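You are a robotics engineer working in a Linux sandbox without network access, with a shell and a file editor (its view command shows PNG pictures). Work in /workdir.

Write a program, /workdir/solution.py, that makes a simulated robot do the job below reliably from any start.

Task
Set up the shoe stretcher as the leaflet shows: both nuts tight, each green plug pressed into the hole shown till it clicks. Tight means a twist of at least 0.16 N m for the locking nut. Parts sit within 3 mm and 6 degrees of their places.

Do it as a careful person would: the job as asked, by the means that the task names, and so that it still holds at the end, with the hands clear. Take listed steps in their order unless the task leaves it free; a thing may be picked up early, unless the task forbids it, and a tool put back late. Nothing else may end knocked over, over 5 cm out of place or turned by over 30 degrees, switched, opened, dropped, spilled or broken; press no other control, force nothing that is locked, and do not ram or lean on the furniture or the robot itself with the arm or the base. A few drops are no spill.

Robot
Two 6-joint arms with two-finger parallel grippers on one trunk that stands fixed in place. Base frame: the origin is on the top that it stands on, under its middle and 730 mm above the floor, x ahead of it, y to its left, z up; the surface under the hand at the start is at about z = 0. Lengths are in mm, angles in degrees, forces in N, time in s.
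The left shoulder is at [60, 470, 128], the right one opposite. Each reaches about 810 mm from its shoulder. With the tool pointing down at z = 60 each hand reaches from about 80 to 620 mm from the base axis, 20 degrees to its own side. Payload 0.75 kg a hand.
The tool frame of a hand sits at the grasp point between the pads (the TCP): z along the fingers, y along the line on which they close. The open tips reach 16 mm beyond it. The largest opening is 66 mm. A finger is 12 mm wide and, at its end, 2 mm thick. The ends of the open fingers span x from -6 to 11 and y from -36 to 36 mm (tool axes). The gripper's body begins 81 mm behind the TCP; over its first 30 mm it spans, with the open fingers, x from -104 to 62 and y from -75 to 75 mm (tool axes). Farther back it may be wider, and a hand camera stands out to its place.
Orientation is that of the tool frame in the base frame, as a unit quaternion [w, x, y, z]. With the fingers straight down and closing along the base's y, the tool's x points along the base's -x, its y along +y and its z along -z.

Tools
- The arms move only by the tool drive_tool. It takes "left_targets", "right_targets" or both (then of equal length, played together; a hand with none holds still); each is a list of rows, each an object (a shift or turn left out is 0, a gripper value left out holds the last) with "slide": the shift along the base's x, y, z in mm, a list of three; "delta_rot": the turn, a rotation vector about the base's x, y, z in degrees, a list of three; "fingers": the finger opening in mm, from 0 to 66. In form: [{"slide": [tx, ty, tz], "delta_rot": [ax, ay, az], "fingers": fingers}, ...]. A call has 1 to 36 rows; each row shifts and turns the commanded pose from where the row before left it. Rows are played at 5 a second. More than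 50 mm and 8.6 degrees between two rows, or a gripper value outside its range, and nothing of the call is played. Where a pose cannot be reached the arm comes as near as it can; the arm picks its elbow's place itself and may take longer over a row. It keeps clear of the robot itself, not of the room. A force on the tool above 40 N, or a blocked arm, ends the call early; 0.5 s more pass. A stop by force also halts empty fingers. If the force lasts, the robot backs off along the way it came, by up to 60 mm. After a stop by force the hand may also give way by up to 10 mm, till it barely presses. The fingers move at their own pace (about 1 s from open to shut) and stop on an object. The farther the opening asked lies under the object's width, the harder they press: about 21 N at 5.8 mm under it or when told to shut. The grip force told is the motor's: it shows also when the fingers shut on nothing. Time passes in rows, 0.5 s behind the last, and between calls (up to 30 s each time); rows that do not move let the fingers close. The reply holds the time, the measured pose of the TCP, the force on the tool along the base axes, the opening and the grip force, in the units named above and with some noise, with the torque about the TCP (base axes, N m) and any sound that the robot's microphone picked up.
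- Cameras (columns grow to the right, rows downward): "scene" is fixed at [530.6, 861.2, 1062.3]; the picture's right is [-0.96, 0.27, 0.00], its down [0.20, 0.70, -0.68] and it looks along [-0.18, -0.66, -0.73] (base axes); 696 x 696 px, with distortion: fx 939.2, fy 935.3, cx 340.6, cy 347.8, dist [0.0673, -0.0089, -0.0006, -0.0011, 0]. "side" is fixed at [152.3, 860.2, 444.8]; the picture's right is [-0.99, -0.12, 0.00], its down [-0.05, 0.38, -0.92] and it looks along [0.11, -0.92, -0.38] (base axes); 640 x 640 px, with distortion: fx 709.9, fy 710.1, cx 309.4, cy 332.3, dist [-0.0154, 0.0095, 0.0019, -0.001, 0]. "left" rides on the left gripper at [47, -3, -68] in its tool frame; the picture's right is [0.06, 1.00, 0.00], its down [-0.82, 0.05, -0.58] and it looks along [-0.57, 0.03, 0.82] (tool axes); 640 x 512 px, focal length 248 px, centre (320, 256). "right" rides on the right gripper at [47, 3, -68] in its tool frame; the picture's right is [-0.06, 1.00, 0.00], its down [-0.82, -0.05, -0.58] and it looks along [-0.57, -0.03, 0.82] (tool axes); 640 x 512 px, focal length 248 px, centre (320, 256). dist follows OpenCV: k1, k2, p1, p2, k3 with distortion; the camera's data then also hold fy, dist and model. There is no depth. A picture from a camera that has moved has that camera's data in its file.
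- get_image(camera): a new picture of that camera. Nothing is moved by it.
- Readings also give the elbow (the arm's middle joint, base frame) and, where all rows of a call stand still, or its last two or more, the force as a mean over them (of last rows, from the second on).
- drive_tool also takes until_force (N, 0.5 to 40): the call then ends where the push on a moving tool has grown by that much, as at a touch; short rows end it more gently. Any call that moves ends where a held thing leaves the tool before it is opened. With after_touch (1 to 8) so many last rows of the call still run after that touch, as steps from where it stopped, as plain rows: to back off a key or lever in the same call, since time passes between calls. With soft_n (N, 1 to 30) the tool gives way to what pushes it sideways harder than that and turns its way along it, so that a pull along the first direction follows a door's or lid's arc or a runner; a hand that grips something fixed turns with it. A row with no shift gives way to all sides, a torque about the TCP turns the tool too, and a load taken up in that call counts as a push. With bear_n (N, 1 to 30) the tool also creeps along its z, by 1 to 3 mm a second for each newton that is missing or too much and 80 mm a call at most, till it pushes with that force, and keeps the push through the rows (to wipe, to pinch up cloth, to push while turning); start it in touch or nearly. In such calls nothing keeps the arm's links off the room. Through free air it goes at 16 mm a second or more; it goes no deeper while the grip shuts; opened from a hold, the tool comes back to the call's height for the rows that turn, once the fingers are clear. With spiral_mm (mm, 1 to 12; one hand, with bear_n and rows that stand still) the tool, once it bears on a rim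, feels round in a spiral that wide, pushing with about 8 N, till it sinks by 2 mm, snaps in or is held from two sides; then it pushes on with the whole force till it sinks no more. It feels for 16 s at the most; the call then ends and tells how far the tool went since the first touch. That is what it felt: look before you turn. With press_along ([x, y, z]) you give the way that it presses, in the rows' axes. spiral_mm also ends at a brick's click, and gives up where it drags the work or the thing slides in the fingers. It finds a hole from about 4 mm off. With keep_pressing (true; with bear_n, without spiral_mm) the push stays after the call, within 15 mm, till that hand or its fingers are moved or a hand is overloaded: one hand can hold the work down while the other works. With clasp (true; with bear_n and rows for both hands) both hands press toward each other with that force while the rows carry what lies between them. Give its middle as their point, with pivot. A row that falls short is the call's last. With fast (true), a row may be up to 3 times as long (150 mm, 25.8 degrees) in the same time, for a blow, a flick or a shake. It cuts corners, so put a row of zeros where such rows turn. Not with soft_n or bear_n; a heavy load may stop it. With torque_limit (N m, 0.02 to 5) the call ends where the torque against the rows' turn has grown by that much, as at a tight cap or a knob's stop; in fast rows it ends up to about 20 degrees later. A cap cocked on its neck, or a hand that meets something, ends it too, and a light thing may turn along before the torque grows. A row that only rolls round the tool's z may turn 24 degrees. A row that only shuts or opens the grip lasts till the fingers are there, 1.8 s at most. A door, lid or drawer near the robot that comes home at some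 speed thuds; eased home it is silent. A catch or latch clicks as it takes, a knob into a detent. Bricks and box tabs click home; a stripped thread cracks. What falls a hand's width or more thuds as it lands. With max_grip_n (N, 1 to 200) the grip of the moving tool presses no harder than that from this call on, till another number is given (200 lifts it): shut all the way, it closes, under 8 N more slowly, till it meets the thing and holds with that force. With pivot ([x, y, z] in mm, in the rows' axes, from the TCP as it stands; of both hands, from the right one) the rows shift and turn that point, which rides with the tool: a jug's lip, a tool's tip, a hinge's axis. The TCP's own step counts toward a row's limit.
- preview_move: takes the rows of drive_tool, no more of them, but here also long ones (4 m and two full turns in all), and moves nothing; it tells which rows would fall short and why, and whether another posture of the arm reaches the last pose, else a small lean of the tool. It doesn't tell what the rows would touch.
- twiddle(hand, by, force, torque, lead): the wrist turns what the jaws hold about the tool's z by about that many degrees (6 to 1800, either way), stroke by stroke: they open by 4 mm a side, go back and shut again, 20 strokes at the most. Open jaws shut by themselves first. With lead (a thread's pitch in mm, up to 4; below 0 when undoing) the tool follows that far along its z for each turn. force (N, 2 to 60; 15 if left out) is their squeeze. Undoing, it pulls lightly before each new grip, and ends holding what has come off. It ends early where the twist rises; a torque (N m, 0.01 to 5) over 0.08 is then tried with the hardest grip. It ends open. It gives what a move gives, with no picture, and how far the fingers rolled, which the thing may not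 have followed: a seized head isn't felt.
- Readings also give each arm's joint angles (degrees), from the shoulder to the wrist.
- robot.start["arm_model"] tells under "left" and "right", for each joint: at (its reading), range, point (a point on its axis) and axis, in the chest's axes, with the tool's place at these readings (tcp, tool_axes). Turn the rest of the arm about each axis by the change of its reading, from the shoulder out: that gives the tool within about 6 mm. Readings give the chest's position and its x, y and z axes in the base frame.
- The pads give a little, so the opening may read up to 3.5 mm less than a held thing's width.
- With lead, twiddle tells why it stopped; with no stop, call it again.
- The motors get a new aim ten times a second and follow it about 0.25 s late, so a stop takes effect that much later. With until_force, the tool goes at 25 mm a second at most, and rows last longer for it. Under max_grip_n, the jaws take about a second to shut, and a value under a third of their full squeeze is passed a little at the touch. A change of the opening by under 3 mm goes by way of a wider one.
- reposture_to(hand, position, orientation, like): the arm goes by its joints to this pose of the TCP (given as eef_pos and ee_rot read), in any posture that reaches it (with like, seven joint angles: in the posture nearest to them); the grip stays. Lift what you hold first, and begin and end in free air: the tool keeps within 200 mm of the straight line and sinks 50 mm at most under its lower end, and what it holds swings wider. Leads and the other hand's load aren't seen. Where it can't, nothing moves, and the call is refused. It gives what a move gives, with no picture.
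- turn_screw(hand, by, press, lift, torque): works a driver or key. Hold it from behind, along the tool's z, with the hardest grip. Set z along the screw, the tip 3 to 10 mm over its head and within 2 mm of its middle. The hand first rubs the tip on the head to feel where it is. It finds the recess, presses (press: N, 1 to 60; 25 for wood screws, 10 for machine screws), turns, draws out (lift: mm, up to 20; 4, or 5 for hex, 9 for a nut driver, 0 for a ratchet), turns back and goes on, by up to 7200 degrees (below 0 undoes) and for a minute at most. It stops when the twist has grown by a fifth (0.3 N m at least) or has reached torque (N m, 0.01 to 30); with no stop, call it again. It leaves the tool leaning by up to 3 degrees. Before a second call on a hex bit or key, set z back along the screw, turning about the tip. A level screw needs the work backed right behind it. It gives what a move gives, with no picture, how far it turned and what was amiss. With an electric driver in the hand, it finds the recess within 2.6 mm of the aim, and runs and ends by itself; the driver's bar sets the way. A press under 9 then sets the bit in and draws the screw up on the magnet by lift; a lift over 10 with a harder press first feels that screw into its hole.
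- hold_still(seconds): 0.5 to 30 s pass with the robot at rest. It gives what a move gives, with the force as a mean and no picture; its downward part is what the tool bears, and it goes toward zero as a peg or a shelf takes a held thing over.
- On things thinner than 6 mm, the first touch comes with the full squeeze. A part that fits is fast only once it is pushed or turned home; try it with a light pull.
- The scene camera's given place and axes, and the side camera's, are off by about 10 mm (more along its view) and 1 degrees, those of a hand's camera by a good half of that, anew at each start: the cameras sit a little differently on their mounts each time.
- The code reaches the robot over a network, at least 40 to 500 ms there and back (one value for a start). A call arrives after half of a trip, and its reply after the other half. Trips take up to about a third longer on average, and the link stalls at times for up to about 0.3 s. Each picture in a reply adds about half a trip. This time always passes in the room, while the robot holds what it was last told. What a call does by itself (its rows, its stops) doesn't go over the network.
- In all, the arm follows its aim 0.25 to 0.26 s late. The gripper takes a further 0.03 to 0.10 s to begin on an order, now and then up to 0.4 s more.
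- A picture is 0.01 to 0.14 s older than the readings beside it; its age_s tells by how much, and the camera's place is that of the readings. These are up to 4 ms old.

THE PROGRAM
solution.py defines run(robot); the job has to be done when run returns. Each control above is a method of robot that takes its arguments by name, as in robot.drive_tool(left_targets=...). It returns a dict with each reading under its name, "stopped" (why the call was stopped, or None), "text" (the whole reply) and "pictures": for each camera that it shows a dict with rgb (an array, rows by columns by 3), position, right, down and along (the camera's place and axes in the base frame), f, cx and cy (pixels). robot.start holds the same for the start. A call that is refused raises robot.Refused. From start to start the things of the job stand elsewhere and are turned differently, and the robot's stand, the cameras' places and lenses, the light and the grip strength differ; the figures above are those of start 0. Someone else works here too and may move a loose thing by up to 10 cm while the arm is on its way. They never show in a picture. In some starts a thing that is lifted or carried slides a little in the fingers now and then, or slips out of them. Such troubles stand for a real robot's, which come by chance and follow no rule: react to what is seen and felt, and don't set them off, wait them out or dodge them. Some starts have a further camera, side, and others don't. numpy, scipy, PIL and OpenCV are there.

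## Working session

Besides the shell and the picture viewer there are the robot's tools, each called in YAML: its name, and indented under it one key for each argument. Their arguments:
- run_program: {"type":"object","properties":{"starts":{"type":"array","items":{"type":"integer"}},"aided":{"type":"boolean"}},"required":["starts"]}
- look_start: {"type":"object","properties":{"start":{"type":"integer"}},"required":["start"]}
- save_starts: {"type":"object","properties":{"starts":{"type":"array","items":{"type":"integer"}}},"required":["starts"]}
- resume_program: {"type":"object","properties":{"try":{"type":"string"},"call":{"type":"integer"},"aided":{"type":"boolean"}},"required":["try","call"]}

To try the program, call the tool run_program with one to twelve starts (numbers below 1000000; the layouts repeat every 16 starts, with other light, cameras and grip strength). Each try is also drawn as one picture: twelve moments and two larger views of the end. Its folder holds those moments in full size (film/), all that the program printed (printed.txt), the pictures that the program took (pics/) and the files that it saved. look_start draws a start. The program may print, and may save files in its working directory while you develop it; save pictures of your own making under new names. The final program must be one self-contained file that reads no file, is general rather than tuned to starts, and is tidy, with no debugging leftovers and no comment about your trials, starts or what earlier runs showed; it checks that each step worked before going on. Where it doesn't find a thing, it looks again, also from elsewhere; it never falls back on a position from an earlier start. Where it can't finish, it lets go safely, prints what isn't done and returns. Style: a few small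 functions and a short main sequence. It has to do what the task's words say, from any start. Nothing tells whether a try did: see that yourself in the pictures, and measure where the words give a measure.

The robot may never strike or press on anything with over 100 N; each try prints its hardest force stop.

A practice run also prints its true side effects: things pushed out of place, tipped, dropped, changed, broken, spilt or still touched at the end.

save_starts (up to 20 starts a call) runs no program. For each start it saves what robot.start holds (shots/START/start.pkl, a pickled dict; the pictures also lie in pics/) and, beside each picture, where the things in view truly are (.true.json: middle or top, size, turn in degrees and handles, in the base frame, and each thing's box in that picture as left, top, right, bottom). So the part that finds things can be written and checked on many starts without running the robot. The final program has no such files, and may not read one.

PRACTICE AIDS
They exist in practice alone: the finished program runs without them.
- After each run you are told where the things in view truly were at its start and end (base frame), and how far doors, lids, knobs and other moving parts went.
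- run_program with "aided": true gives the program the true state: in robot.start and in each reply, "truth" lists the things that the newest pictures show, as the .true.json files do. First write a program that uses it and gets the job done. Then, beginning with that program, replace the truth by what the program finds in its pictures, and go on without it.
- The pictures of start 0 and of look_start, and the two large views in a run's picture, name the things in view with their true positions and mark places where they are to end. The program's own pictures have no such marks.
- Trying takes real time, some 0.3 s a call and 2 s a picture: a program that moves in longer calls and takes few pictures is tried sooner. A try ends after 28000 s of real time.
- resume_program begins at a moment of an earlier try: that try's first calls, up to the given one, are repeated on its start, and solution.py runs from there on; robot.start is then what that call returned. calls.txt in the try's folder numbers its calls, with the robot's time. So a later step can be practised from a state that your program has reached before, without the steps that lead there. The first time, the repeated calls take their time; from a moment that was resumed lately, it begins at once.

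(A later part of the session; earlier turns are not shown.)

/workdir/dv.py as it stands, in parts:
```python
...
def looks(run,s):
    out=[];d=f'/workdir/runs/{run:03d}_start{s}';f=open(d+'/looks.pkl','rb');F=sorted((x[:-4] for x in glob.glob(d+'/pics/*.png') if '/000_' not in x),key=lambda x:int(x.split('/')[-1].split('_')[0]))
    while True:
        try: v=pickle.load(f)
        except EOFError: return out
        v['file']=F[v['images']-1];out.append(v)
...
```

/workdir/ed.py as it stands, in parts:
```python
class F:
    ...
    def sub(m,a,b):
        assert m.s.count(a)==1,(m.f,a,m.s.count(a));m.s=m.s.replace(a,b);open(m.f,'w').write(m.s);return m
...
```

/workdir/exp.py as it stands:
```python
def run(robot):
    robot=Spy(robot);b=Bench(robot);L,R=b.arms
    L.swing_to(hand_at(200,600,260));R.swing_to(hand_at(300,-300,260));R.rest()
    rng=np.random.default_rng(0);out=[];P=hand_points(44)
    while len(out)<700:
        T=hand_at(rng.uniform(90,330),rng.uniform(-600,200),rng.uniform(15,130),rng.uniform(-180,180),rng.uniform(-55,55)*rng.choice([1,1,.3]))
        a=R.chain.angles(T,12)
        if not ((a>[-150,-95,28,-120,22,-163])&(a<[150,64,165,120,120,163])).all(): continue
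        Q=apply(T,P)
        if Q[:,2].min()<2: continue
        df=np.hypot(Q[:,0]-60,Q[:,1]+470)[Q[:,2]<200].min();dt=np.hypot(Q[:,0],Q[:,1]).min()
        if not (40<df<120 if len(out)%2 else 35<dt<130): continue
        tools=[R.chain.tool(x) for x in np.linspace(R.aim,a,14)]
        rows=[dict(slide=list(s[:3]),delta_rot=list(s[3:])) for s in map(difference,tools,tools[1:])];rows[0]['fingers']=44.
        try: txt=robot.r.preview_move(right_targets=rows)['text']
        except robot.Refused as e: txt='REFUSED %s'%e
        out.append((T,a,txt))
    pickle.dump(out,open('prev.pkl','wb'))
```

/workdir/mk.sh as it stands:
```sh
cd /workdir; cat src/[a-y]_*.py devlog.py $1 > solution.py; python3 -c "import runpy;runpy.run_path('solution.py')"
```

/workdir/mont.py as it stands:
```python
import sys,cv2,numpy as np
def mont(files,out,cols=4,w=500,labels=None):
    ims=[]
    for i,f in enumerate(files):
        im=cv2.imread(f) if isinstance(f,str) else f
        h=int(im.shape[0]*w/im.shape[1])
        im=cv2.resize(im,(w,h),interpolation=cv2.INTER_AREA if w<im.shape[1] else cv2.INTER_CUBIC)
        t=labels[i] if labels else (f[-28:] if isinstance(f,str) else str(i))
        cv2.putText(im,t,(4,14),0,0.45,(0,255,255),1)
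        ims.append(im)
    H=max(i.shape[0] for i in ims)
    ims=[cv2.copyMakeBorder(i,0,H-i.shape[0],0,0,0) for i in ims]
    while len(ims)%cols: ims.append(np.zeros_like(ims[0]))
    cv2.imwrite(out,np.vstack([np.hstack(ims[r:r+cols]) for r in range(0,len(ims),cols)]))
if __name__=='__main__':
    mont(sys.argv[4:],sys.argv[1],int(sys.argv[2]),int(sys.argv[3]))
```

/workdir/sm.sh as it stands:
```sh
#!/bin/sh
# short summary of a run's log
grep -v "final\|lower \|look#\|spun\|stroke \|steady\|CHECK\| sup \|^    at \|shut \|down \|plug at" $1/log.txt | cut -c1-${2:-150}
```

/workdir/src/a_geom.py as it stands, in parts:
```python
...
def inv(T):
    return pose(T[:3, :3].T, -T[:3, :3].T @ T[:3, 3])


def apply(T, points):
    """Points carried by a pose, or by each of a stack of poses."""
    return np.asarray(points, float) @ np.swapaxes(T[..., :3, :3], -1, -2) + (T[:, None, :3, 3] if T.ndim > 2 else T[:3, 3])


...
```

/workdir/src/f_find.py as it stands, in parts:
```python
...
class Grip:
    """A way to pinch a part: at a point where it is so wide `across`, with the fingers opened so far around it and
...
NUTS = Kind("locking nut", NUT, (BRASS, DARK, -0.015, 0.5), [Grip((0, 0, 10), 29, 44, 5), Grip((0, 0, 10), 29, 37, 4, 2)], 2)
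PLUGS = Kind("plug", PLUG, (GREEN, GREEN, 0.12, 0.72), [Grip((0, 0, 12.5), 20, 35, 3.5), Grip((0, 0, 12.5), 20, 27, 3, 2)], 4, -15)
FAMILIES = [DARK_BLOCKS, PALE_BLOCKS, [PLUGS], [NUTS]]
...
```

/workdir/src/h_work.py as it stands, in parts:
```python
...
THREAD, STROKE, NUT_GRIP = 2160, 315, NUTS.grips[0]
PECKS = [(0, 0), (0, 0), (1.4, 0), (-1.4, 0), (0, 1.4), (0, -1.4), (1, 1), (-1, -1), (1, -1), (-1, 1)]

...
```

```bash
cd /workdir && grep -n "does not go in" runs/024_start57/log.txt runs/024_start61/log.txt runs/02[0-4]*/log.txt | head -40; sh sm.sh runs/024_start57 170 | tail -90
```

```text
runs/024_start57/log.txt:588:  TROUBLE the plug does not go in
runs/024_start61/log.txt:692:  TROUBLE the plug does not go in
runs/021_start48/log.txt:429:  TROUBLE the plug does not go in
runs/021_start55/log.txt:169:  TROUBLE the locking nut does not go in
runs/024_start57/log.txt:588:  TROUBLE the plug does not go in
runs/024_start61/log.txt:692:  TROUBLE the plug does not go in
      lowered 1.0 open 26.9 grip 28.6 F [ 5.8 -7.   3.3]
    peck (0, 0) gap 1.0 open 26.9 grip 28.6 F [ 5.8 -7.   3.3]
  tighten left lean 0 [ 47.  48.  38.  -2.  96. 160.]
    turned 2178
GOAL locking nut t677
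  move t677 long pale toe block left [ 0.3  0.2  0.  -0.   0. ] [ 48. 198.  36.] -> [10. 63. 40.] tilt 1
      lowered 2.4 open 36.3 grip 28.7 F [-0.1  3.3  0.2]
    peck (0, 0) gap 2.4 open 36.3 grip 28.7 F [-0.1  3.3  0.2]
GOAL long pale toe block t721
  move t721 short pale toe block left [ 0.6  0.   0.6 -0.   0. ] [ 40. 267.  38.] -> [10. 81. 40.] tilt 2
      lowered 2.3 open 36.4 grip 29.0 F [-2.7  2.4  0. ]
    peck (0, 0) gap 2.3 open 36.4 grip 29.0 F [-2.7  2.4  0. ]
GOAL short pale toe block t752
  move t752 long dark toe block right [ 0.1  0.   0.  -0.   0. ] [  29. -188.   39.] -> [ 10. -63.  40.] tilt 0
      lowered 2.6 open 36.4 grip 29.1 F [-2.3 -3.9  0.4]
    peck (0, 0) gap 2.6 open 36.4 grip 29.1 F [-2.3 -3.9  0.4]
GOAL long dark toe block t798
  move t798 short dark toe block right [ 0.6  0.   0.6 -0.   0. ] [  40. -267.   37.] -> [ 10. -81.  40.] tilt 0
      lowered 3.1 open 35.5 grip 28.8 F [-3.3 -5.3 -0.5]
    peck (0, 0) gap 3.1 open 35.5 grip 28.8 F [-3.3 -5.3 -0.5]
GOAL short dark toe block t843
      sunk 0.91 0.87 [ 0.5 -1.3  2. ]
  move t867 plug right [ 13.8   2.4   3.7 -52.5   0. ] [ -58. -494.    9.] -> [-206.  106.    0.] tilt 90
   [571 drive_tool t895] right hand out of reach, approached as far as the arm can: row 24 (row 24: the arm would meet the robot's body; short by 16.0 mm and 3.0 degrees)
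  TROUBLE out of reach
      TIGHT ROUTE -554 [149. 208.] [-182.   92.  105.] [-213. -174.   45.]
      lowered 3.5 open 18.4 grip 28.7 F [-1.3 -3.2 13.7]
    peck (0, 0) gap 3.5 open 18.4 grip 28.9 F [0.9 0.2 0.8]
      TIGHT ROUTE -491 [201. 102.] [-246. -179.   46.] [-89. -35. 145.]
      sunk 1.04 1.03 [ 0.1 -0.1  0.5]
  move t966 plug right [ 0.7  0.1  0.6 -7.5  0. ] [-207. -177.   14.] -> [-33. -98.  73.] tilt 0
      lowered 1.8 open 18.6 grip 28.6 F [-4.7 -5.7  8.9]
    peck (0, 0) gap 1.8 open 18.6 grip 28.6 F [-4.7 -5.7  8.9]
   [669 drive_tool t1030] heard: snap
      lowered -1.1 open 5.8 grip 0.2 F [ -7.2 -10.3  26. ]
    pressed [False, True] gap -1.1
GOAL plug t1052
      sunk 1.05 1.03 [-0.4 -0.5  0.5]
  move t1078 plug right [ 1.1  0.1  1.  -7.5  0. ] [-176.  -47.   15.] -> [-74. -46.  67.] tilt 0
      lowered 3.8 open 18.7 grip 29.2 F [-3.1 -5.1  7. ]
    peck (0, 0) gap 3.8 open 18.7 grip 29.2 F [-3.1 -5.1  7. ]
   [759 drive_tool t1149] heard: snap
      lowered -1.0 open 5.7 grip 0.5 F [-1.8 -2.6 27.5]
    pressed [False, True] gap -1.0
GOAL plug t1166
      sunk 1.05 1.02 [0.9 1.2 2.1]
  move t1186 plug left [ 0.9  0.1  0.8 -7.5  0. ] [120. 370.  26.] -> [-75.  97.  64.] tilt 0
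      lowered 6.2 open 18.6 grip 28.6 F [-4.6  8.8 13.4]
    peck (0, 0) gap 6.2 open 18.6 grip 29.1 F [ 1.4 -2.2  2.7]
      lowered 6.2 open 18.6 grip 29.5 F [-2.8  4.9 12.4]
    peck (0, 0) gap 6.2 open 18.6 grip 28.7 F [-1.2  2.8 -1.5]
      lowered 6.4 open 18.6 grip 29.0 F [-4.4  6.8 16. ]
    peck (1.4, 0) gap 6.4 open 18.6 grip 29.3 F [ 0.3 -1.5  1.7]
      lowered 6.8 open 18.4 grip 29.5 F [ 1.9 -0.3 12.8]
    peck (-1.4, 0) gap 6.8 open 18.4 grip 29.3 F [ 0.6 -1.1  2.2]
      lowered 5.6 open 18.2 grip 29.3 F [-3.3  5.8 15.4]
    peck (0, 1.4) gap 5.6 open 18.6 grip 29.0 F [-0.4  2.6 -0.8]
      lowered 6.5 open 18.7 grip 29.0 F [-5.6 11.7 14.8]
    peck (0, -1.4) gap 6.5 open 18.4 grip 28.6 F [-0.4  3.7 -1. ]
      lowered 6.3 open 18.7 grip 29.2 F [-4.1  8.2 12.5]
    peck (1, 1) gap 6.3 open 18.7 grip 29.2 F [-1.3  2.   0.6]
      lowered 7.0 open 18.5 grip 29.1 F [ 0.9  6.1 16.5]
    peck (-1, -1) gap 7.0 open 18.5 grip 29.3 F [ 1.2 -0.5  2.5]
      lowered 7.1 open 18.5 grip 28.9 F [-4.2  6.7 12.4]
    peck (1, -1) gap 7.1 open 18.5 grip 28.7 F [ 0.8 -2.3  3.2]
      lowered 6.1 open 18.5 grip 28.5 F [-2.9  6.9 15.4]
    peck (-1, 1) gap 6.1 open 18.5 grip 29.3 F [-1.1  2.9 -0.1]
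  TROUBLE the plug does not go in
      lowered 0.1 open 18.5 grip 29.1 F [-3.2  1.4  0.1]
    peck (0, 0) gap 0.1 open 18.5 grip 29.1 F [-3.2  1.4  0.1]
      sunk 1.05 1.04 [ 0.  -0.8  0.8]
  move t1474 plug left [ 1.   0.1  0.9 -7.5  0. ] [ -3. 316.  26.] -> [-76.  98.  64.] tilt 0
      lowered 4.2 open 18.5 grip 29.7 F [ 1.5  2.6 12.2]
    peck (0, 0) gap 4.2 open 18.5 grip 28.5 F [ 1.6 -1.6  1.7]
   [1128 drive_tool t1554] heard: snap
      lowered -0.4 open 4.7 grip 0.0 F [-7.7  8.9 26.3]
    pressed [True, False] gap -0.4
GOAL plug t1572
      sunk 1.05 1.04 [ 0.9 -0.1  0.9]
  move t1592 plug left [ 0.7  0.1  0.6 -7.5  0. ] [-187.  237.   14.] -> [-32.  47.  74.] tilt 0
      lowered 3.8 open 18.6 grip 29.3 F [-4.1  6.3  6.7]
    peck (0, 0) gap 3.8 open 18.6 grip 29.3 F [-4.1  6.3  6.7]
   [1208 drive_tool t1656] heard: snap
      lowered -1.2 open 5.9 grip 0.4 F [-1.9  4.1 29. ]
    pressed [True, False] gap -1.2
GOAL plug t1672
REVIEW t1672
  survey 0 [('long dark toe block', -60.0, -45.0, 66.0, 1, 1.01)]
GOAL long dark toe block t1697
END t1704 cpu 101 []
```

```bash
cd /workdir && sed -n '/move t1186/,/move t1592/p' runs/024_start57/log.txt | cut -c1-190 | head -190
```

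```text
  move t1186 plug left [ 0.9  0.1  0.8 -7.5  0. ] [120. 370.  26.] -> [-75.  97.  64.] tilt 0
    #116 plug sup 1.05 at [121.3 372.1  11.4] t0 d [1.  1.8 0.1] | true [-0.3 -0.1  0.7] t0
    #117 plug sup 1.05 at [121.5 372.1  11.8] t0 d [ 0.2 -0.1  0.4] | true [-0.5 -0.1  0.3] t0
    at [ 0.1  0.3 -2.  -0.2  0.3 -0. ]
    shut [ 0.6  0.5 -2.2 -0.4  0.2 -0. ] open 18.6 grip 29.0 F [ 2.  -0.6  0.9]
    #118 held sup 1.05 d [ 0.3  0.1 -1.  -0.1  1.1  0. ] off [ 0.8 -2.5 31.   0.3  0.7  0.4] | true [-0.3 -0.2 -0.4] t1
    #118 short pale toe block sup 1.01 at [10.5 80.8 40.4] t0 d [ 0.1 -0.3  0.1 -0.2 -0.1  0. ] | true [ 0.5 -0.5 -0.3] t0 y-90
    #119 held sup 1.05 d [ 0.1  0.  -0.1 -0.   0.1  0. ] off [-1.1  1.6 11.5  0.6  0.  -0.3] | true [-0.3  0.1 -0.8] t1
    #119 short pale toe block sup 0.97 at [10.5 80.8 40.5] t0 d [ 0.   0.   0.1 -0.  -0.   0.1] | true [ 0.6 -0.5 -0.3] t0 y-90
      lower [-1.1  1.7 11.4  0.7  0.  -0.4] F 0.6
      lower [ 0.4 -1.2 11.3 -0.2 -0.1 -0. ] F 2.6
      lower [-0.4  0.3  9.2  0.3 -0.   0. ] F 2.1
      lower [-0.9  1.1  7.3  0.7  0.2  0. ] F 2.2
      lower [-0.2  0.4  6.5  0.5  0.1  0. ] F 6.3
      lower [-0.2  0.4  6.3  0.5  0.1  0. ] F 8.4
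      lower [-0.1  0.4  6.3  0.5  0.1  0. ] F 11.9
      lower [-0.1  0.3  6.2  0.5  0.1  0. ] F 13.4
      lowered 6.2 open 18.6 grip 28.6 F [-4.6  8.8 13.4]
    peck (0, 0) gap 6.2 open 18.6 grip 29.1 F [ 1.4 -2.2  2.7]
    #120 held sup 1.05 d [ 0.1 -0.  -0.1 -0.   0.   0. ] off [-1.5  1.8 20.3  1.   0.3  0.1] | true [ 0.1  0.1 -0.7] t2
    #120 short pale toe block sup 1.00 at [ 9.5 80.8 40.5] t0 d [-1.   0.   0.1 -0.1 -0.  -0.6] | true [ 0.4 -0.2 -0.3] t0 y-91
    #121 held sup 1.05 d [ 0.  -0.  -0.1 -0.  -0.1  0. ] off [ 0.   1.2 14.   0.3 -0.4  0.2] | true [ 0.5 -0.5 -1.3] t3
    #121 short pale toe block sup 0.96 at [ 9.4 80.9 40.6] t0 d [-0.1  0.1  0.  -0.1 -0.   0. ] | true [ 0.5 -0.3 -0.4] t0 y-91
      lower [ 0.1  1.2 14.   0.3 -0.5  0.1] F 0.1
      lower [-0.5 -1.2 13.7 -0.4 -0.2  0. ] F 2.6
      lower [-0.   0.8 10.6  0.4 -0.3 -0.1] F 2.3
      lower [ 1.2 -1.2  8.   0.1 -0.3 -0.5] F 1.8
      lower [0.  0.6 6.8 0.4 0.2 0.4] F 3.4
      lower [ 0.3 -0.6  6.3  0.2  0.2  0.1] F 8.6
      lower [ 0.1 -0.1  6.3  0.4  0.2  0. ] F 9.8
      lower [-0.   0.   6.2  0.7  0.4  0.1] F 12.4
      lowered 6.2 open 18.6 grip 29.5 F [-2.8  4.9 12.4]
    peck (0, 0) gap 6.2 open 18.6 grip 28.7 F [-1.2  2.8 -1.5]
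    #122 held sup 1.05 d [-0.   0.  -0.1 -0.   0.   0. ] off [-0.7  0.9 20.   1.2  0.4  0.3] | true [ 0.1 -0.2 -1.3] t1
    #122 short pale toe block sup 1.00 at [ 9.4 80.5 40.6] t0 d [-0.1 -0.4  0.  -0.  -0.  -0.3] | true [ 0.5 -0.2 -0.4] t0 y-91
    #123 held sup 1.05 d [ 0.  0. -0. -0. -0.  0.] off [-1.2  0.  15.8 -0.1  0.2 -0.1] | true [-0.3 -0.5 -1.2] t2
    #123 short pale toe block sup 0.99 at [ 9.5 80.4 40.7] t0 d [ 0.1 -0.1  0.   0.  -0.  -0. ] | true [ 0.3 -0.1 -0.4] t0 y-91
      lower [-2.7  0.1 15.8 -0.1  0.2 -0.1] F 0.1
      lower [ 0.9  0.3 14.7 -0.1 -0.4  0.1] F 2.5
      lower [ 1.4  1.1 12.2  0.3 -0.3  0.1] F 2.8
      lower [ 0.3  1.1  9.2  0.5  0.  -0.5] F 1.1
      lower [ 0.2 -0.5  7.7  0.3  0.1 -0.2] F 4.3
      lower [ 0.1 -0.3  6.7  0.4  0.1 -0.3] F 5.8
      lower [ 0.2 -0.3  6.6  0.4  0.1 -0.3] F 8.3
      lower [ 0.2 -0.2  6.5  0.5  0.  -0.3] F 9.5
      lower [ 0.2 -0.2  6.4  0.5  0.  -0.3] F 16.0
      lowered 6.4 open 18.6 grip 29.0 F [-4.4  6.8 16. ]
    peck (1.4, 0) gap 6.4 open 18.6 grip 29.3 F [ 0.3 -1.5  1.7]
    #124 held sup 1.02 d [0.3 0.  0.  0.  0.  0. ] off [-0.2  1.3 20.4  0.9  0.1 -0.3] | true [-0.4 -0.6 -0.8] t2
    #124 short pale toe block sup 0.98 at [ 9.4 80.5 40.7] t0 d [-0.1  0.1  0.  -0.   0.   0.1] | true [ 0.4 -0.2 -0.5] t0 y-91
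    #125 held sup 1.05 d [ 0.  -0.  -0.   0.  -0.1  0. ] off [ 0.  -0.4 13.3 -0.3 -0.2 -0.1] | true [ 0.5 -0.1 -1.8] t4
    #125 short pale toe block sup 0.96 at [ 9.4 80.4 40.7] t0 d [ 0.  -0.1  0.   0.   0.   0. ] | true [ 0.4 -0.1 -0.5] t0 y-91
      lower [ 1.4 -0.4 13.2 -0.4 -0.3 -0.1] F 3.3
      lower [-0.9 -0.9 10.7 -0.5  0.4  0.3] F 3.1
      lower [ 0.7 -0.6  8.4 -0.   0.1 -0.4] F 1.6
      lower [-0.5  0.7  7.4  0.3  0.6  0.5] F 4.4
      lower [ 0.2 -0.4  7.6  0.4  0.1 -0.4] F 8.3
      lower [ 1.8  0.   6.6  0.4 -0.1 -0.3] F 10.4
      lower [1.2 0.3 6.8 0.1 1.3 0.2] F 12.8
      lowered 6.8 open 18.4 grip 29.5 F [ 1.9 -0.3 12.8]
    peck (-1.4, 0) gap 6.8 open 18.4 grip 29.3 F [ 0.6 -1.1  2.2]
      look#126 left sup 0.96 n 124 [-0.1  0.2  0.1  0.   0.   0. ] moving 0.31
    #126 held sup 1.02 d [-0.  -0.  -0.1  0.  -0.  -0. ] off [-1.   1.7 20.6  0.5  1.4  0.4] | true [ 0.2  0.  -1.1] t2
    #126 short pale toe block sup 0.99 at [ 9.4 80.3 40.8] t0 d [-0.  -0.1  0.1 -0.  -0.  -0.2] | true [ 0.4 -0.1 -0.6] t0 y-91
    #127 held sup 1.05 d [ 0. -0. -0.  0. -0. -0.] off [-0.3  0.1 13.7 -0.1 -0.3 -0. ] | true [-0.2 -0.6 -1.2] t3
    #127 short pale toe block sup 1.00 at [ 9.3 80.3 40.8] t0 d [-0.  0.  0.  0.  0.  0.] | true [ 0.4 -0.1 -0.6] t0 y-91
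      lower [-0.2 -1.2 13.6 -0.2 -0.3 -0. ] F 3.0
      lower [-0.1 -1.2 11.9 -0.1 -0.2 -0.1] F 3.0
      lower [ 0.7 -0.7  6.8  0.5 -0.2  0.1] F 1.0
      lower [0.1 0.1 6.9 0.7 0.1 0.1] F 2.7
      lower [ 0.1 -0.   6.4  0.7  0.1  0.1] F 4.3
      lower [-0.1 -0.3  5.9  0.9  0.   0.2] F 8.7
      lower [-0.1 -0.3  5.8  0.9  0.   0.2] F 9.8
      lower [-0.2 -0.2  5.6  1.1  0.1  0.1] F 11.0
      lower [-0.2 -0.3  5.6  1.1  0.1  0.2] F 15.4
      lowered 5.6 open 18.2 grip 29.3 F [-3.3  5.8 15.4]
    peck (0, 1.4) gap 5.6 open 18.6 grip 29.0 F [-0.4  2.6 -0.8]
    #128 held sup 1.02 d [-0.2 -0.   0.  -0.  -0.2  0. ] off [-1.4  1.8 20.2  1.3  0.1  0.5] | true [-0.1  0.  -0.8] t4
    #128 short pale toe block sup 0.99 at [ 9.5 80.5 40.9] t0 d [ 0.1  0.3  0.  -0.1 -0.   0.2] | true [ 0.4 -0.1 -0.6] t0 y-91
    #129 held sup 1.05 d [-0.1  0.1  0.1 -0.  -0.2  0. ] off [-0.2 -0.2 12.9 -0.3 -0.3 -0.2] | true [-0.4 -0.3 -1.5] t5
    #129 short pale toe block sup 0.95 at [ 9.4 80.5 40.9] t0 d [-0.  0.  0.  0. -0.  0.] | true [ 0.4 -0.1 -0.6] t0 y-91
      lower [-0.1  1.2 12.9 -0.3 -0.3 -0.2] F -0.8
      lower [ 0.6 -0.2 11.5 -0.9 -0.   0.2] F 1.4
      lower [ 1.6  0.5  7.6 -0.4  0.   0.2] F 0.8
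      lower [ 0.1  0.5  7.  -0.6  0.7  0.1] F 6.0
      lower [ 0.2  0.4  7.  -0.7  0.7  0.1] F 8.9
      lower [ 0.3  0.5  6.8 -0.7  0.8  0.1] F 11.4
      lower [ 0.4  0.9  6.5 -0.6  0.9  0.1] F 14.8
      lowered 6.5 open 18.7 grip 29.0 F [-5.6 11.7 14.8]
    peck (0, -1.4) gap 6.5 open 18.4 grip 28.6 F [-0.4  3.7 -1. ]
    #130 held sup 1.05 d [ 0.  -0.  -0.1  0.   0.   0. ] off [-0.8  0.6 20.1 -0.2  1.1  0.3] | true [ 0.1 -0.  -0.7] t3
    #130 short pale toe block sup 1.00 at [ 9.5 81.1 40.9] t0 d [ 0.1  0.5  0.  -0.  -0.   0.6] | true [ 0.6  0.  -0.6] t0 y-90
    #131 held sup 1.05 d [-0.1 -0.   0.  -0.  -0.1  0. ] off [-0.8  0.5 11.6  0.  -0.2 -0.1] | true [ 0.5 -0.5 -1.2] t3
    #131 short pale toe block sup 0.96 at [ 9.6 81.  40.9] t0 d [ 0.1 -0.   0.   0.  -0.   0. ] | true [ 0.5  0.1 -0.7] t0 y-90
      lower [-1.9 -0.5 11.5 -0.  -0.2 -0.1] F 1.4
      lower [ 0.2 -0.8 11.5 -0.2 -0.5  0. ] F 3.3
      lower [ 0.2 -0.4  9.9 -0.  -0.5 -0.2] F 2.3
      lower [-0.  -0.   7.3  0.4 -0.4 -0.4] F 2.8
      lower [-0.  -0.1  6.7  0.4 -0.4 -0.4] F 4.8
      lower [-0.  -0.   6.5  0.4 -0.4 -0.4] F 5.4
      lower [-0.1 -0.1  6.3  0.5 -0.2 -0.4] F 10.2
      lower [-0.  -0.1  6.3  0.7 -0.3 -0.4] F 12.5
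      lowered 6.3 open 18.7 grip 29.2 F [-4.1  8.2 12.5]
    peck (1, 1) gap 6.3 open 18.7 grip 29.2 F [-1.3  2.   0.6]
    #132 held sup 1.05 d [ 0.  -0.1 -0.1  0.   0.  -0. ] off [-0.7  2.6 20.5  1.  -0.1 -0.3] | true [ 0.2 -0.2 -1.1] t1
    #132 short pale toe block sup 0.99 at [ 9.4 80.1 41. ] t0 d [-0.2 -0.9  0.  -0.  -0.  -1. ] | true [ 0.4 -0.1 -0.7] t0 y-91
    #133 held sup 1.05 d [ 0.  -0.  -0.1  0.  -0.   0. ] off [ 0.9  1.1 12.3  0.3 -0.5  0. ] | true [ 0.6 -0.5 -0.9] t2
    #133 short pale toe block sup 0.94 at [ 9.4 80.1 41. ] t0 d [-0. -0.  0. -0. -0.  0.] | true [ 0.4 -0.  -0.7] t0 y-91
      lower [ 2.   2.1 12.2  0.3 -0.5 -0. ] F 2.1
      lower [ 0.5  1.7 11.2  0.1  0.2  0.3] F 2.0
      lower [-1.  -1.6  7.6 -0.3  0.6 -0.4] F 2.6
      lower [ 0.7  0.4  6.9  0.2  0.3 -0.1] F 3.0
      lower [ 0.8  0.7  6.8 -0.1  0.8  0.2] F 11.5
      lower [ 0.8  0.5  6.9 -0.4  1.3 -0.1] F 10.1
      lower [ 0.8  0.4  7.  -0.7  1.7  0. ] F 16.5
      lowered 7.0 open 18.5 grip 29.1 F [ 0.9  6.1 16.5]
    peck (-1, -1) gap 7.0 open 18.5 grip 29.3 F [ 1.2 -0.5  2.5]
    #134 held sup 1.05 d [-0.   0.1  0.  -0.  -0.1  0. ] off [-1.9  0.8 19.4 -0.3  1.7  0.2] | true [ 0.1 -0.3 -1. ] t3
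    #134 short pale toe block sup 0.99 at [ 9.3 80.2 41.1] t0 d [-0.   0.1  0.   0.  -0.   0.1] | true [ 0.5 -1.1 -0.7] t0 y-91
    #135 held sup 1.05 d [-0.1 -0.   0.1  0.  -0.1  0. ] off [-0.9  0.6 12.1  0.5 -0.3 -0. ] | true [-0.5 -0.9 -1.8] t3
    #135 short pale toe block sup 0.96 at [ 9.4 80.1 41.1] t0 d [ 0.1 -0.   0.   0.  -0.   0. ] | true [ 0.4 -1.  -0.8] t0 y-91
      lower [-1.9  1.6 12.   0.5 -0.3 -0. ] F 2.1
      lower [ 0.3 -0.5 11.7 -0.2 -0.7 -0. ] F 0.7
      lower [ 0.  -0.6  9.8  0.  -0.8 -0. ] F 3.1
      lower [-0.2  0.   7.5  0.3 -0.6  0. ] F 3.5
      lower [-0.3  0.   7.3  0.3 -0.5  0. ] F 4.5
      lower [-0.2 -0.1  7.3  0.3 -0.5  0. ] F 7.3
      lower [ 0.  -0.5  7.1  0.3 -0.5  0. ] F 12.4
      lowered 7.1 open 18.5 grip 28.9 F [-4.2  6.7 12.4]
    peck (1, -1) gap 7.1 open 18.5 grip 28.7 F [ 0.8 -2.3  3.2]
    #136 held sup 1.05 d [ 0.  0. -0. -0.  0.  0.] off [ 0.3 -0.9 20.5  0.7 -0.5  0.1] | true [ 0.3 -0.3 -1.3] t3
    #136 short pale toe block sup 1.01 at [ 9.9 80.5 41.1] t0 d [ 0.5  0.3 -0.  -0.   0.   0.8] | true [ 0.2 -0.5 -0.8] t0 y-90
    #137 held sup 1.05 d [-0.  0.  0.  0. -0.  0.] off [-0.4 -0.2 12.1 -0.2 -0.2 -0. ] | true [-0.4 -0.2 -1.8] t3
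    #137 short pale toe block sup 0.99 at [ 9.8 80.5 41.1] t0 d [-0.   0.1  0.   0.  -0.   0. ] | true [ 0.2 -0.5 -0.8] t0 y-90
      lower [ 0.6 -1.2 12.1 -0.2 -0.2 -0.1] F 2.5
      lower [ 0.4  0.5 11.   0.4 -0.2 -0.2] F 1.6
      lower [ 1.  -0.5  7.8  0.2  0.   0.2] F 3.3
      lower [0.4 0.7 6.5 0.2 0.7 0.2] F 3.0
      lower [ 0.5  0.3  6.3 -0.   1.   0.1] F 4.3
      lower [ 0.5  0.2  6.3 -0.   1.   0.1] F 9.3
      lower [0.4 0.2 6.1 0.1 1.1 0.1] F 11.6
      lower [0.4 0.1 6.1 0.1 1.1 0.2] F 15.4
      lowered 6.1 open 18.5 grip 28.5 F [-2.9  6.9 15.4]
    peck (-1, 1) gap 6.1 open 18.5 grip 29.3 F [-1.1  2.9 -0.1]
  TROUBLE the plug does not go in
    #138 held sup 1.05 d [-0.5 -0.1  0.1 -0.  -1.5 -0. ] off [ 1.8  3.1 20.2 -0.1 -1.6  0.2] | true [-1.5 -0.1 -0.1] t3
    #139 held sup 1.05 d [-0.   0.   0.  -0.  -0.1 -0. ] off [ 0.2 -0.3  7.3  0.  -0.2 -0.1] | true [-2.2 -0.7  0.8] t2
      lower [ 0.2 -0.3  7.3  0.  -0.2 -0.1] F 0.0
      lower [ 1.5 -0.3  6.1  0.1 -0.2 -0. ] F 0.4
      lower [-0.6  0.2  4.8  0.3  0.4  0.1] F -0.2
      lower [-1.2 -0.1  3.7  0.3  0.7  0.1] F 0.1
      lower [-1.4 -0.8  1.6  0.2  1.  -0. ] F 0.5
      lower [-0.5  0.1  1.5  0.8  0.7  0.1] F 2.4
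      lower [-1.1  0.2  0.1  0.7  1.   0. ] F 0.1
      lowered 0.1 open 18.5 grip 29.1 F [-3.2  1.4  0.1]
    peck (0, 0) gap 0.1 open 18.5 grip 29.1 F [-3.2  1.4  0.1]
    #140 plug sup 1.05 at [ -0.9 315.8  10.9] t0 d [-0.9 -0.2 -1.1] | true [-2.1 -0.8  1.2] t0
      look#141 right sup 0.98 n 61 [-0.3  0.5 -0.3  0.1  0.   0.1] moving 0.32
    #142 short pale toe block sup 0.93 at [ 9.1 80.7 40.1] t0 d [-0.7  0.2 -1.   0.2  0.4 -0.7] | true [ 0.5 -1.4 -0.3] t0 y-91
CHECK call 1049 cpu 85
      sunk 1.05 1.04 [ 0.  -0.8  0.8]
    #145 plug sup 1.05 at [ -3.  316.3  11.8] t0 d [-2.1  0.4  1. ] | true [-0.  -1.3  0.3] t0
  move t1474 plug left [ 1.   0.1  0.9 -7.5  0. ] [ -3. 316.  26.] -> [-76.  98.  64.] tilt 0
      look#146 left sup 1.02 n 164 [-0.4 -0.2 -0.1 -0.  -0.1  0.2] moving 0.31
    #146 plug sup 1.05 at [ -2.7 315.2  11.7] t0 d [ 0.3 -1.1 -0.1] | true [-0.3 -0.2  0.4] t0
    #147 plug sup 1.05 at [ -2.6 315.1  12. ] t0 d [ 0.1 -0.1  0.3] | true [-0.4 -0.1  0.1] t0
    at [-0.7  0.2 -0.4 -0.  -0.2 -0.3]
    shut [-0.8  0.2 -0.2 -0.  -0.2 -0.4] open 18.5 grip 29.2 F [ 2.5 -0.5  0.2]
      look#148 left sup 0.88 n 119 [-0.4 -0.2  0.1  0.1  0.1 -0.2] moving 0.31
    #148 held sup 1.04 d [-0.2  0.  -0.6 -0.   0.2  0. ] off [ 0.7 -1.3 29.2 -0.3 -0.4 -0.4] | true [ 0.9 -0.4 -0.6] t0
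    #148 short pale toe block sup 1.03 at [ 9.1 80.1 40.1] t0 d [-0.  -0.6  0.   0.   0.  -0.4] | true [ 0.4 -1.2 -0.4] t0 y-91
    #149 held sup 1.04 d [ 0.3 -0.  -0.4  0.   0.2  0. ] off [-0.8  0.6 12.6  0.3 -0.   0.3] | true [ 0.1 -0.1 -1.2] t1
    #149 short pale toe block sup 1.03 at [ 8.8 80.  40.2] t1 d [-0.3 -0.1  0.1  0.1 -0.1  0. ] | true [ 0.7 -1.  -0.5] t0 y-91
      lower [-0.3  0.7 12.5  0.2  0.   0.2] F 2.0
      lower [-0.6  1.   9.8  0.6  0.5 -0.3] F -0.3
      lower [ 2.4 -0.2  7.5  0.4 -0.2 -0.2] F 1.2
      lower [ 0.9  0.   7.8  0.2  1.  -0.2] F 2.3
      lower [0.7 0.6 7.7 0.1 1.6 0.4] F 3.2
      lower [ 0.5  0.4  6.5 -0.1  2.   0.2] F 5.9
      lower [ 0.5  0.2  5.2 -0.2  2.1  0. ] F 6.9
      lower [ 0.5 -0.3  4.4 -0.3  2.2  0.1] F 9.2
      lower [ 0.4 -0.3  4.2 -0.4  2.4  0.2] F 9.8
      lower [ 0.4 -0.3  4.2 -0.4  2.4  0.2] F 10.5
      lower [ 0.4 -0.3  4.2 -0.4  2.4  0.2] F 12.2
      lowered 4.2 open 18.5 grip 29.7 F [ 1.5  2.6 12.2]
    peck (0, 0) gap 4.2 open 18.5 grip 28.5 F [ 1.6 -1.6  1.7]
      look#150 left sup 0.88 n 137 [ 0.4 -0.   0.4 -0.1 -0.   0. ] moving 0.37
    #150 plug sup 1.02 at [-75.9  97.8  66.4] t1 d [-0.1  0.2  2.7] | true [ 0.9 -0.7  0.7] t5
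      look#151 left sup 0.92 n 137 [-0.2 -0.1 -0.2 -0.   0.1  0. ] moving 0.34
    #151 short pale toe block sup 1.03 at [ 9.  80.5 40.4] t0 d [ 0.3  0.5  0.1 -0.1 -0.2  0.5] | true [ 0.7 -1.  -0.4] t0 y-91
```

```bash
cd /workdir && cat > t63.py <<'EOF'
from dv import *
import re
rows=[]
for d in sorted(glob.glob('runs/02[1-4]_start*')):
    run,s=int(d[5:8]),int(d.split('start')[1])
    try: L={v['n']:v for v in looks(run,s)}
    except Exception as e: continue
    last=None;goal=None;low=None
    for l in open(d+'/log.txt'):
        m=re.match(r'  move t\d+ (.*?) (left|right) .*-> \[(.*?)\]',l)
        if m: goal=(m[1],np.array(m[3].split(),float));first=True
        m=re.match(r'    #(\d+) held',l)
        if m: last=int(m[1])
        m=re.match(r'      lowered (\S+) .* F \[(.*)\]',l)
        if m: low=float(m[2].split()[2])
        m=re.match(r'    peck .* gap (\S+)',l)
        if m and goal and goal[0]=='plug' and goal[1][2]>50 and last in L and L[last]['held'] and first:
            H=L[last]['held'][1];tips=apply(inv(H),[(8.6,0,16.3),(-1.5,0,16.3)])[:,2].min()
            rows.append((tips,float(m[1]),low,d[5:],goal[1]));first=False
for r in sorted(rows,key=lambda r:r[0]): print('%.1f gap %.1f F %.0f sum %.1f'%(r[0],r[1],r[2],r[0]+r[1]),r[3],r[4])
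EOF
python3 t63.py
```

```text
4.2 gap 6.8 F 12 sum 11.0 024_start61 [-34.  47.  74.]
5.2 gap 6.2 F 13 sum 11.4 024_start57 [-75.  97.  64.]
5.5 gap 4.9 F 13 sum 10.4 023_start57 [-75.  97.  64.]
6.0 gap 4.0 F 10 sum 10.0 023_start56 [-33.  47.  74.]
6.1 gap 4.0 F 8 sum 10.1 023_start62 [-75.  97.  63.]
6.1 gap 4.0 F 9 sum 10.1 023_start62 [-74. -47.  66.]
6.1 gap 4.1 F 14 sum 10.2 023_start58 [-33. -98.  74.]
6.2 gap 3.9 F 9 sum 10.1 023_start56 [-73. -47.  66.]
6.2 gap 4.2 F 13 sum 10.4 023_start59 [-33. -97.  73.]
6.4 gap 4.0 F 14 sum 10.4 023_start63 [-32.  47.  74.]
6.4 gap 4.0 F 5 sum 10.4 024_start53 [-32.  47.  74.]Traceback (most recent call last):
  File "/workdir/t63.py", line 20, in <module>
    for r in sorted(rows,key=lambda r:r[0]): print('%.1f gap %.1f F %.0f sum %.1f'%(r[0],r[1],r[2],r[0]+r[1]),r[3],r[4])
                                                   ~~~~~~~~~~~~~~~~~~~~~~~~~~~~~~~^~~~~~~~~~~~~~~~~~~~~~~~~~~
TypeError: must be real number, not NoneType
```

```bash
cd /workdir && sed -i "s/last=None;goal=None;low=None/last=None;goal=None;low=0/" t63.py && python3 t63.py | awk '{print $1,$3,$5,$7,$8,$9,$10,$11}' | column -c 200
```

```text
bash: column: command not found
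```

```bash
cd /workdir && python3 t63.py | awk '{printf "%s/%s/%s  ", $1,$3,$5; if(NR%10==0) print ""}'
```

```text
4.2/6.8/12  5.2/6.2/13  5.5/4.9/13  6.0/4.0/10  6.1/4.0/8  6.1/4.0/9  6.1/4.1/14  6.2/3.9/9  6.2/4.2/13  6.4/4.0/14  
6.4/4.0/5  6.4/4.4/0  6.4/20.2/0  6.5/4.0/14  6.5/3.8/0  6.7/3.8/0  6.7/4.2/0  6.8/5.0/13  6.9/3.3/8  7.1/2.1/8  
7.1/3.6/10  7.1/3.9/7  7.2/3.3/0  7.2/3.2/0  7.4/2.6/10  7.4/3.7/5  7.4/3.4/0  7.5/3.9/0  7.5/3.4/0  7.5/3.6/0  
7.6/3.3/0  7.6/4.2/12  7.6/4.0/0  7.6/4.9/13  7.7/3.1/8  7.8/2.2/6  7.9/3.8/0  7.9/3.3/6  7.9/3.5/6  7.9/3.6/7  
7.9/3.4/9  7.9/3.9/7  7.9/3.8/8  8.0/3.3/7  8.0/4.0/11  8.0/3.6/9  8.0/3.9/8  8.0/3.9/0  8.1/3.7/0  8.1/1.8/9  
8.2/3.3/0  8.2/2.6/9  8.2/3.9/10  8.3/3.8/0  8.3/3.9/0  8.4/3.3/12  8.5/3.8/10  8.6/3.8/7  8.6/4.0/8  8.6/3.2/6  
8.7/3.0/7  8.7/3.3/6  8.7/3.7/8  8.7/1.8/8  9.0/3.8/7  9.1/3.8/7  9.3/3.9/9  9.3/6.0/12  9.4/3.9/0  9.5/4.0/11  
9.5/3.3/0  10.8/2.0/6  
```

```bash
cd /workdir && cat > t64.py <<'EOF'
import glob,re,collections
C=collections.Counter()
for d in sorted(glob.glob('runs/02[1-4]_start*')):
    n=0;goal=None
    for l in open(d+'/log.txt'):
        m=re.match(r'  move t\d+ (.*?) (left|right) .*-> \[(.*?)\]',l)
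        if m or l.startswith('GOAL') or 'TROUBLE' in l:
            if goal and n: C[goal.split()[-2:][0] if 'block' in goal else goal,n,'fail' if 'go in' in l else 'ok']+=1
            n=0;goal=m and m[1]
        if l.startswith('    peck'): n+=1
for k in sorted(C): print(k,C[k])
EOF
python3 t64.py
```

```text
Traceback (most recent call last):
  File "/workdir/t64.py", line 5, in <module>
    for l in open(d+'/log.txt'):
             ~~~~^^^^^^^^^^^^^^
FileNotFoundError: [Errno 2] No such file or directory: 'runs/022_start49/log.txt'
```

```bash
cd /workdir && sed -i "s#runs/02\[1-4\]_start\*'#runs/02[1-4]_start*/log.txt'#; s#open(d+'/log.txt')#open(d)#" t64.py && python3 t64.py; grep -h -B1 -A1 "peck (.*[1-9].*) gap" runs/02[1-4]*/log.txt | grep peck | grep -v "(0, 0)" | cut -c1-60 | head -60
```

```text
('heel', 1, 'ok') 44
('heel', 2, 'ok') 1
('locking nut', 1, 'ok') 44
('locking nut', 2, 'fail') 1
('locking nut', 2, 'ok') 3
('locking nut', 4, 'ok') 1
('plug', 1, 'ok') 86
('plug', 2, 'fail') 1
('plug', 4, 'ok') 1
('plug', 10, 'fail') 2
('toe', 1, 'ok') 83
    peck (1.4, 0) gap 7.2 open 26.8 grip 29.0 F [-0.8 -0.6 -
    peck (-1.4, 0) gap 1.4 open 26.9 grip 28.6 F [-3.6 -3.8 
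    peck (1.4, 0) gap 6.4 open 18.6 grip 29.3 F [ 0.3 -1.5  
    peck (-1.4, 0) gap 6.8 open 18.4 grip 29.3 F [ 0.6 -1.1 
    peck (0, 1.4) gap 5.6 open 18.6 grip 29.0 F [-0.4  2.6 -
    peck (0, -1.4) gap 6.5 open 18.4 grip 28.6 F [-0.4  3.7 
    peck (1, 1) gap 6.3 open 18.7 grip 29.2 F [-1.3  2.   0.
    peck (-1, -1) gap 7.0 open 18.5 grip 29.3 F [ 1.2 -0.5  
    peck (1, -1) gap 7.1 open 18.5 grip 28.7 F [ 0.8 -2.3  3
    peck (-1, 1) gap 6.1 open 18.5 grip 29.3 F [-1.1  2.9 -0
    peck (1.4, 0) gap 7.5 open 18.8 grip 27.0 F [1.8 4.7 3.6
    peck (-1.4, 0) gap 7.1 open 18.8 grip 26.8 F [0.7 0.4 2.
    peck (0, 1.4) gap 7.4 open 18.8 grip 27.0 F [2.4 5.2 3.4
    peck (0, -1.4) gap 7.6 open 18.6 grip 26.6 F [-0.2 -0.4 
    peck (1, 1) gap 7.7 open 18.6 grip 26.9 F [-0.6 -0.8  0.
    peck (-1, -1) gap 7.6 open 18.5 grip 27.4 F [-0.6 -0.2  
    peck (1, -1) gap 6.2 open 18.2 grip 27.1 F [1.1 1.2 3.2]
    peck (-1, 1) gap 7.3 open 18.7 grip 26.9 F [1.2 2.8 1.9]
    peck (1.4, 0) gap 5.7 open 18.6 grip 26.5 F [2.2 3.7 3.4
    peck (-1.4, 0) gap 4.0 open 18.6 grip 26.5 F [-5.1 -8.6 
```

```bash
cd /workdir && python3 - <<'EOF'
from ed import F
F('src/f_find.py').sub("[Grip((0, 0, 12.5), 20, 35, 3.5), Grip((0, 0, 12.5), 20, 27, 3, 2)]","[Grip((0, 0, 13.5), 20, 35, 3.5), Grip((0, 0, 13.5), 20, 27, 3, 2)]")
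F('src/h_work.py').sub(", (0, -1.4), (1, 1), (-1, -1), (1, -1), (-1, 1)]",", (0, -1.4)]")
EOF
cat ed.py; grep -n "13.5), 20\|^PECKS" src/*.py; echo CAP=2800 > exp.py; sh mk.sh exp.py; ls STOP; df -h /workdir | tail -1; du -sh runs
```

```text
class F:
    def __init__(m,f): m.f=f;m.s=open(f).read()
    def sub(m,a,b):
        assert m.s.count(a)==1,(m.f,a,m.s.count(a));m.s=m.s.replace(a,b);open(m.f,'w').write(m.s);return m
    def block(m,a,b,new):
        i=m.s.index(a);j=m.s.index(b,i) if b else len(m.s);m.s=m.s[:i]+new+m.s[j:];open(m.f,'w').write(m.s);return m
src/f_find.py:82:PLUGS = Kind("plug", PLUG, (GREEN, GREEN, 0.12, 0.72), [Grip((0, 0, 13.5), 20, 35, 3.5), Grip((0, 0, 13.5), 20, 27, 3, 2)], 4, -15)
src/h_work.py:174:PECKS = [(0, 0), (0, 0), (1.4, 0), (-1.4, 0), (0, 1.4), (0, -1.4)]
/dev/vda        252G  5.1G   77G   7% /
3.3G	runsls: cannot access 'STOP': No such file or directory
```

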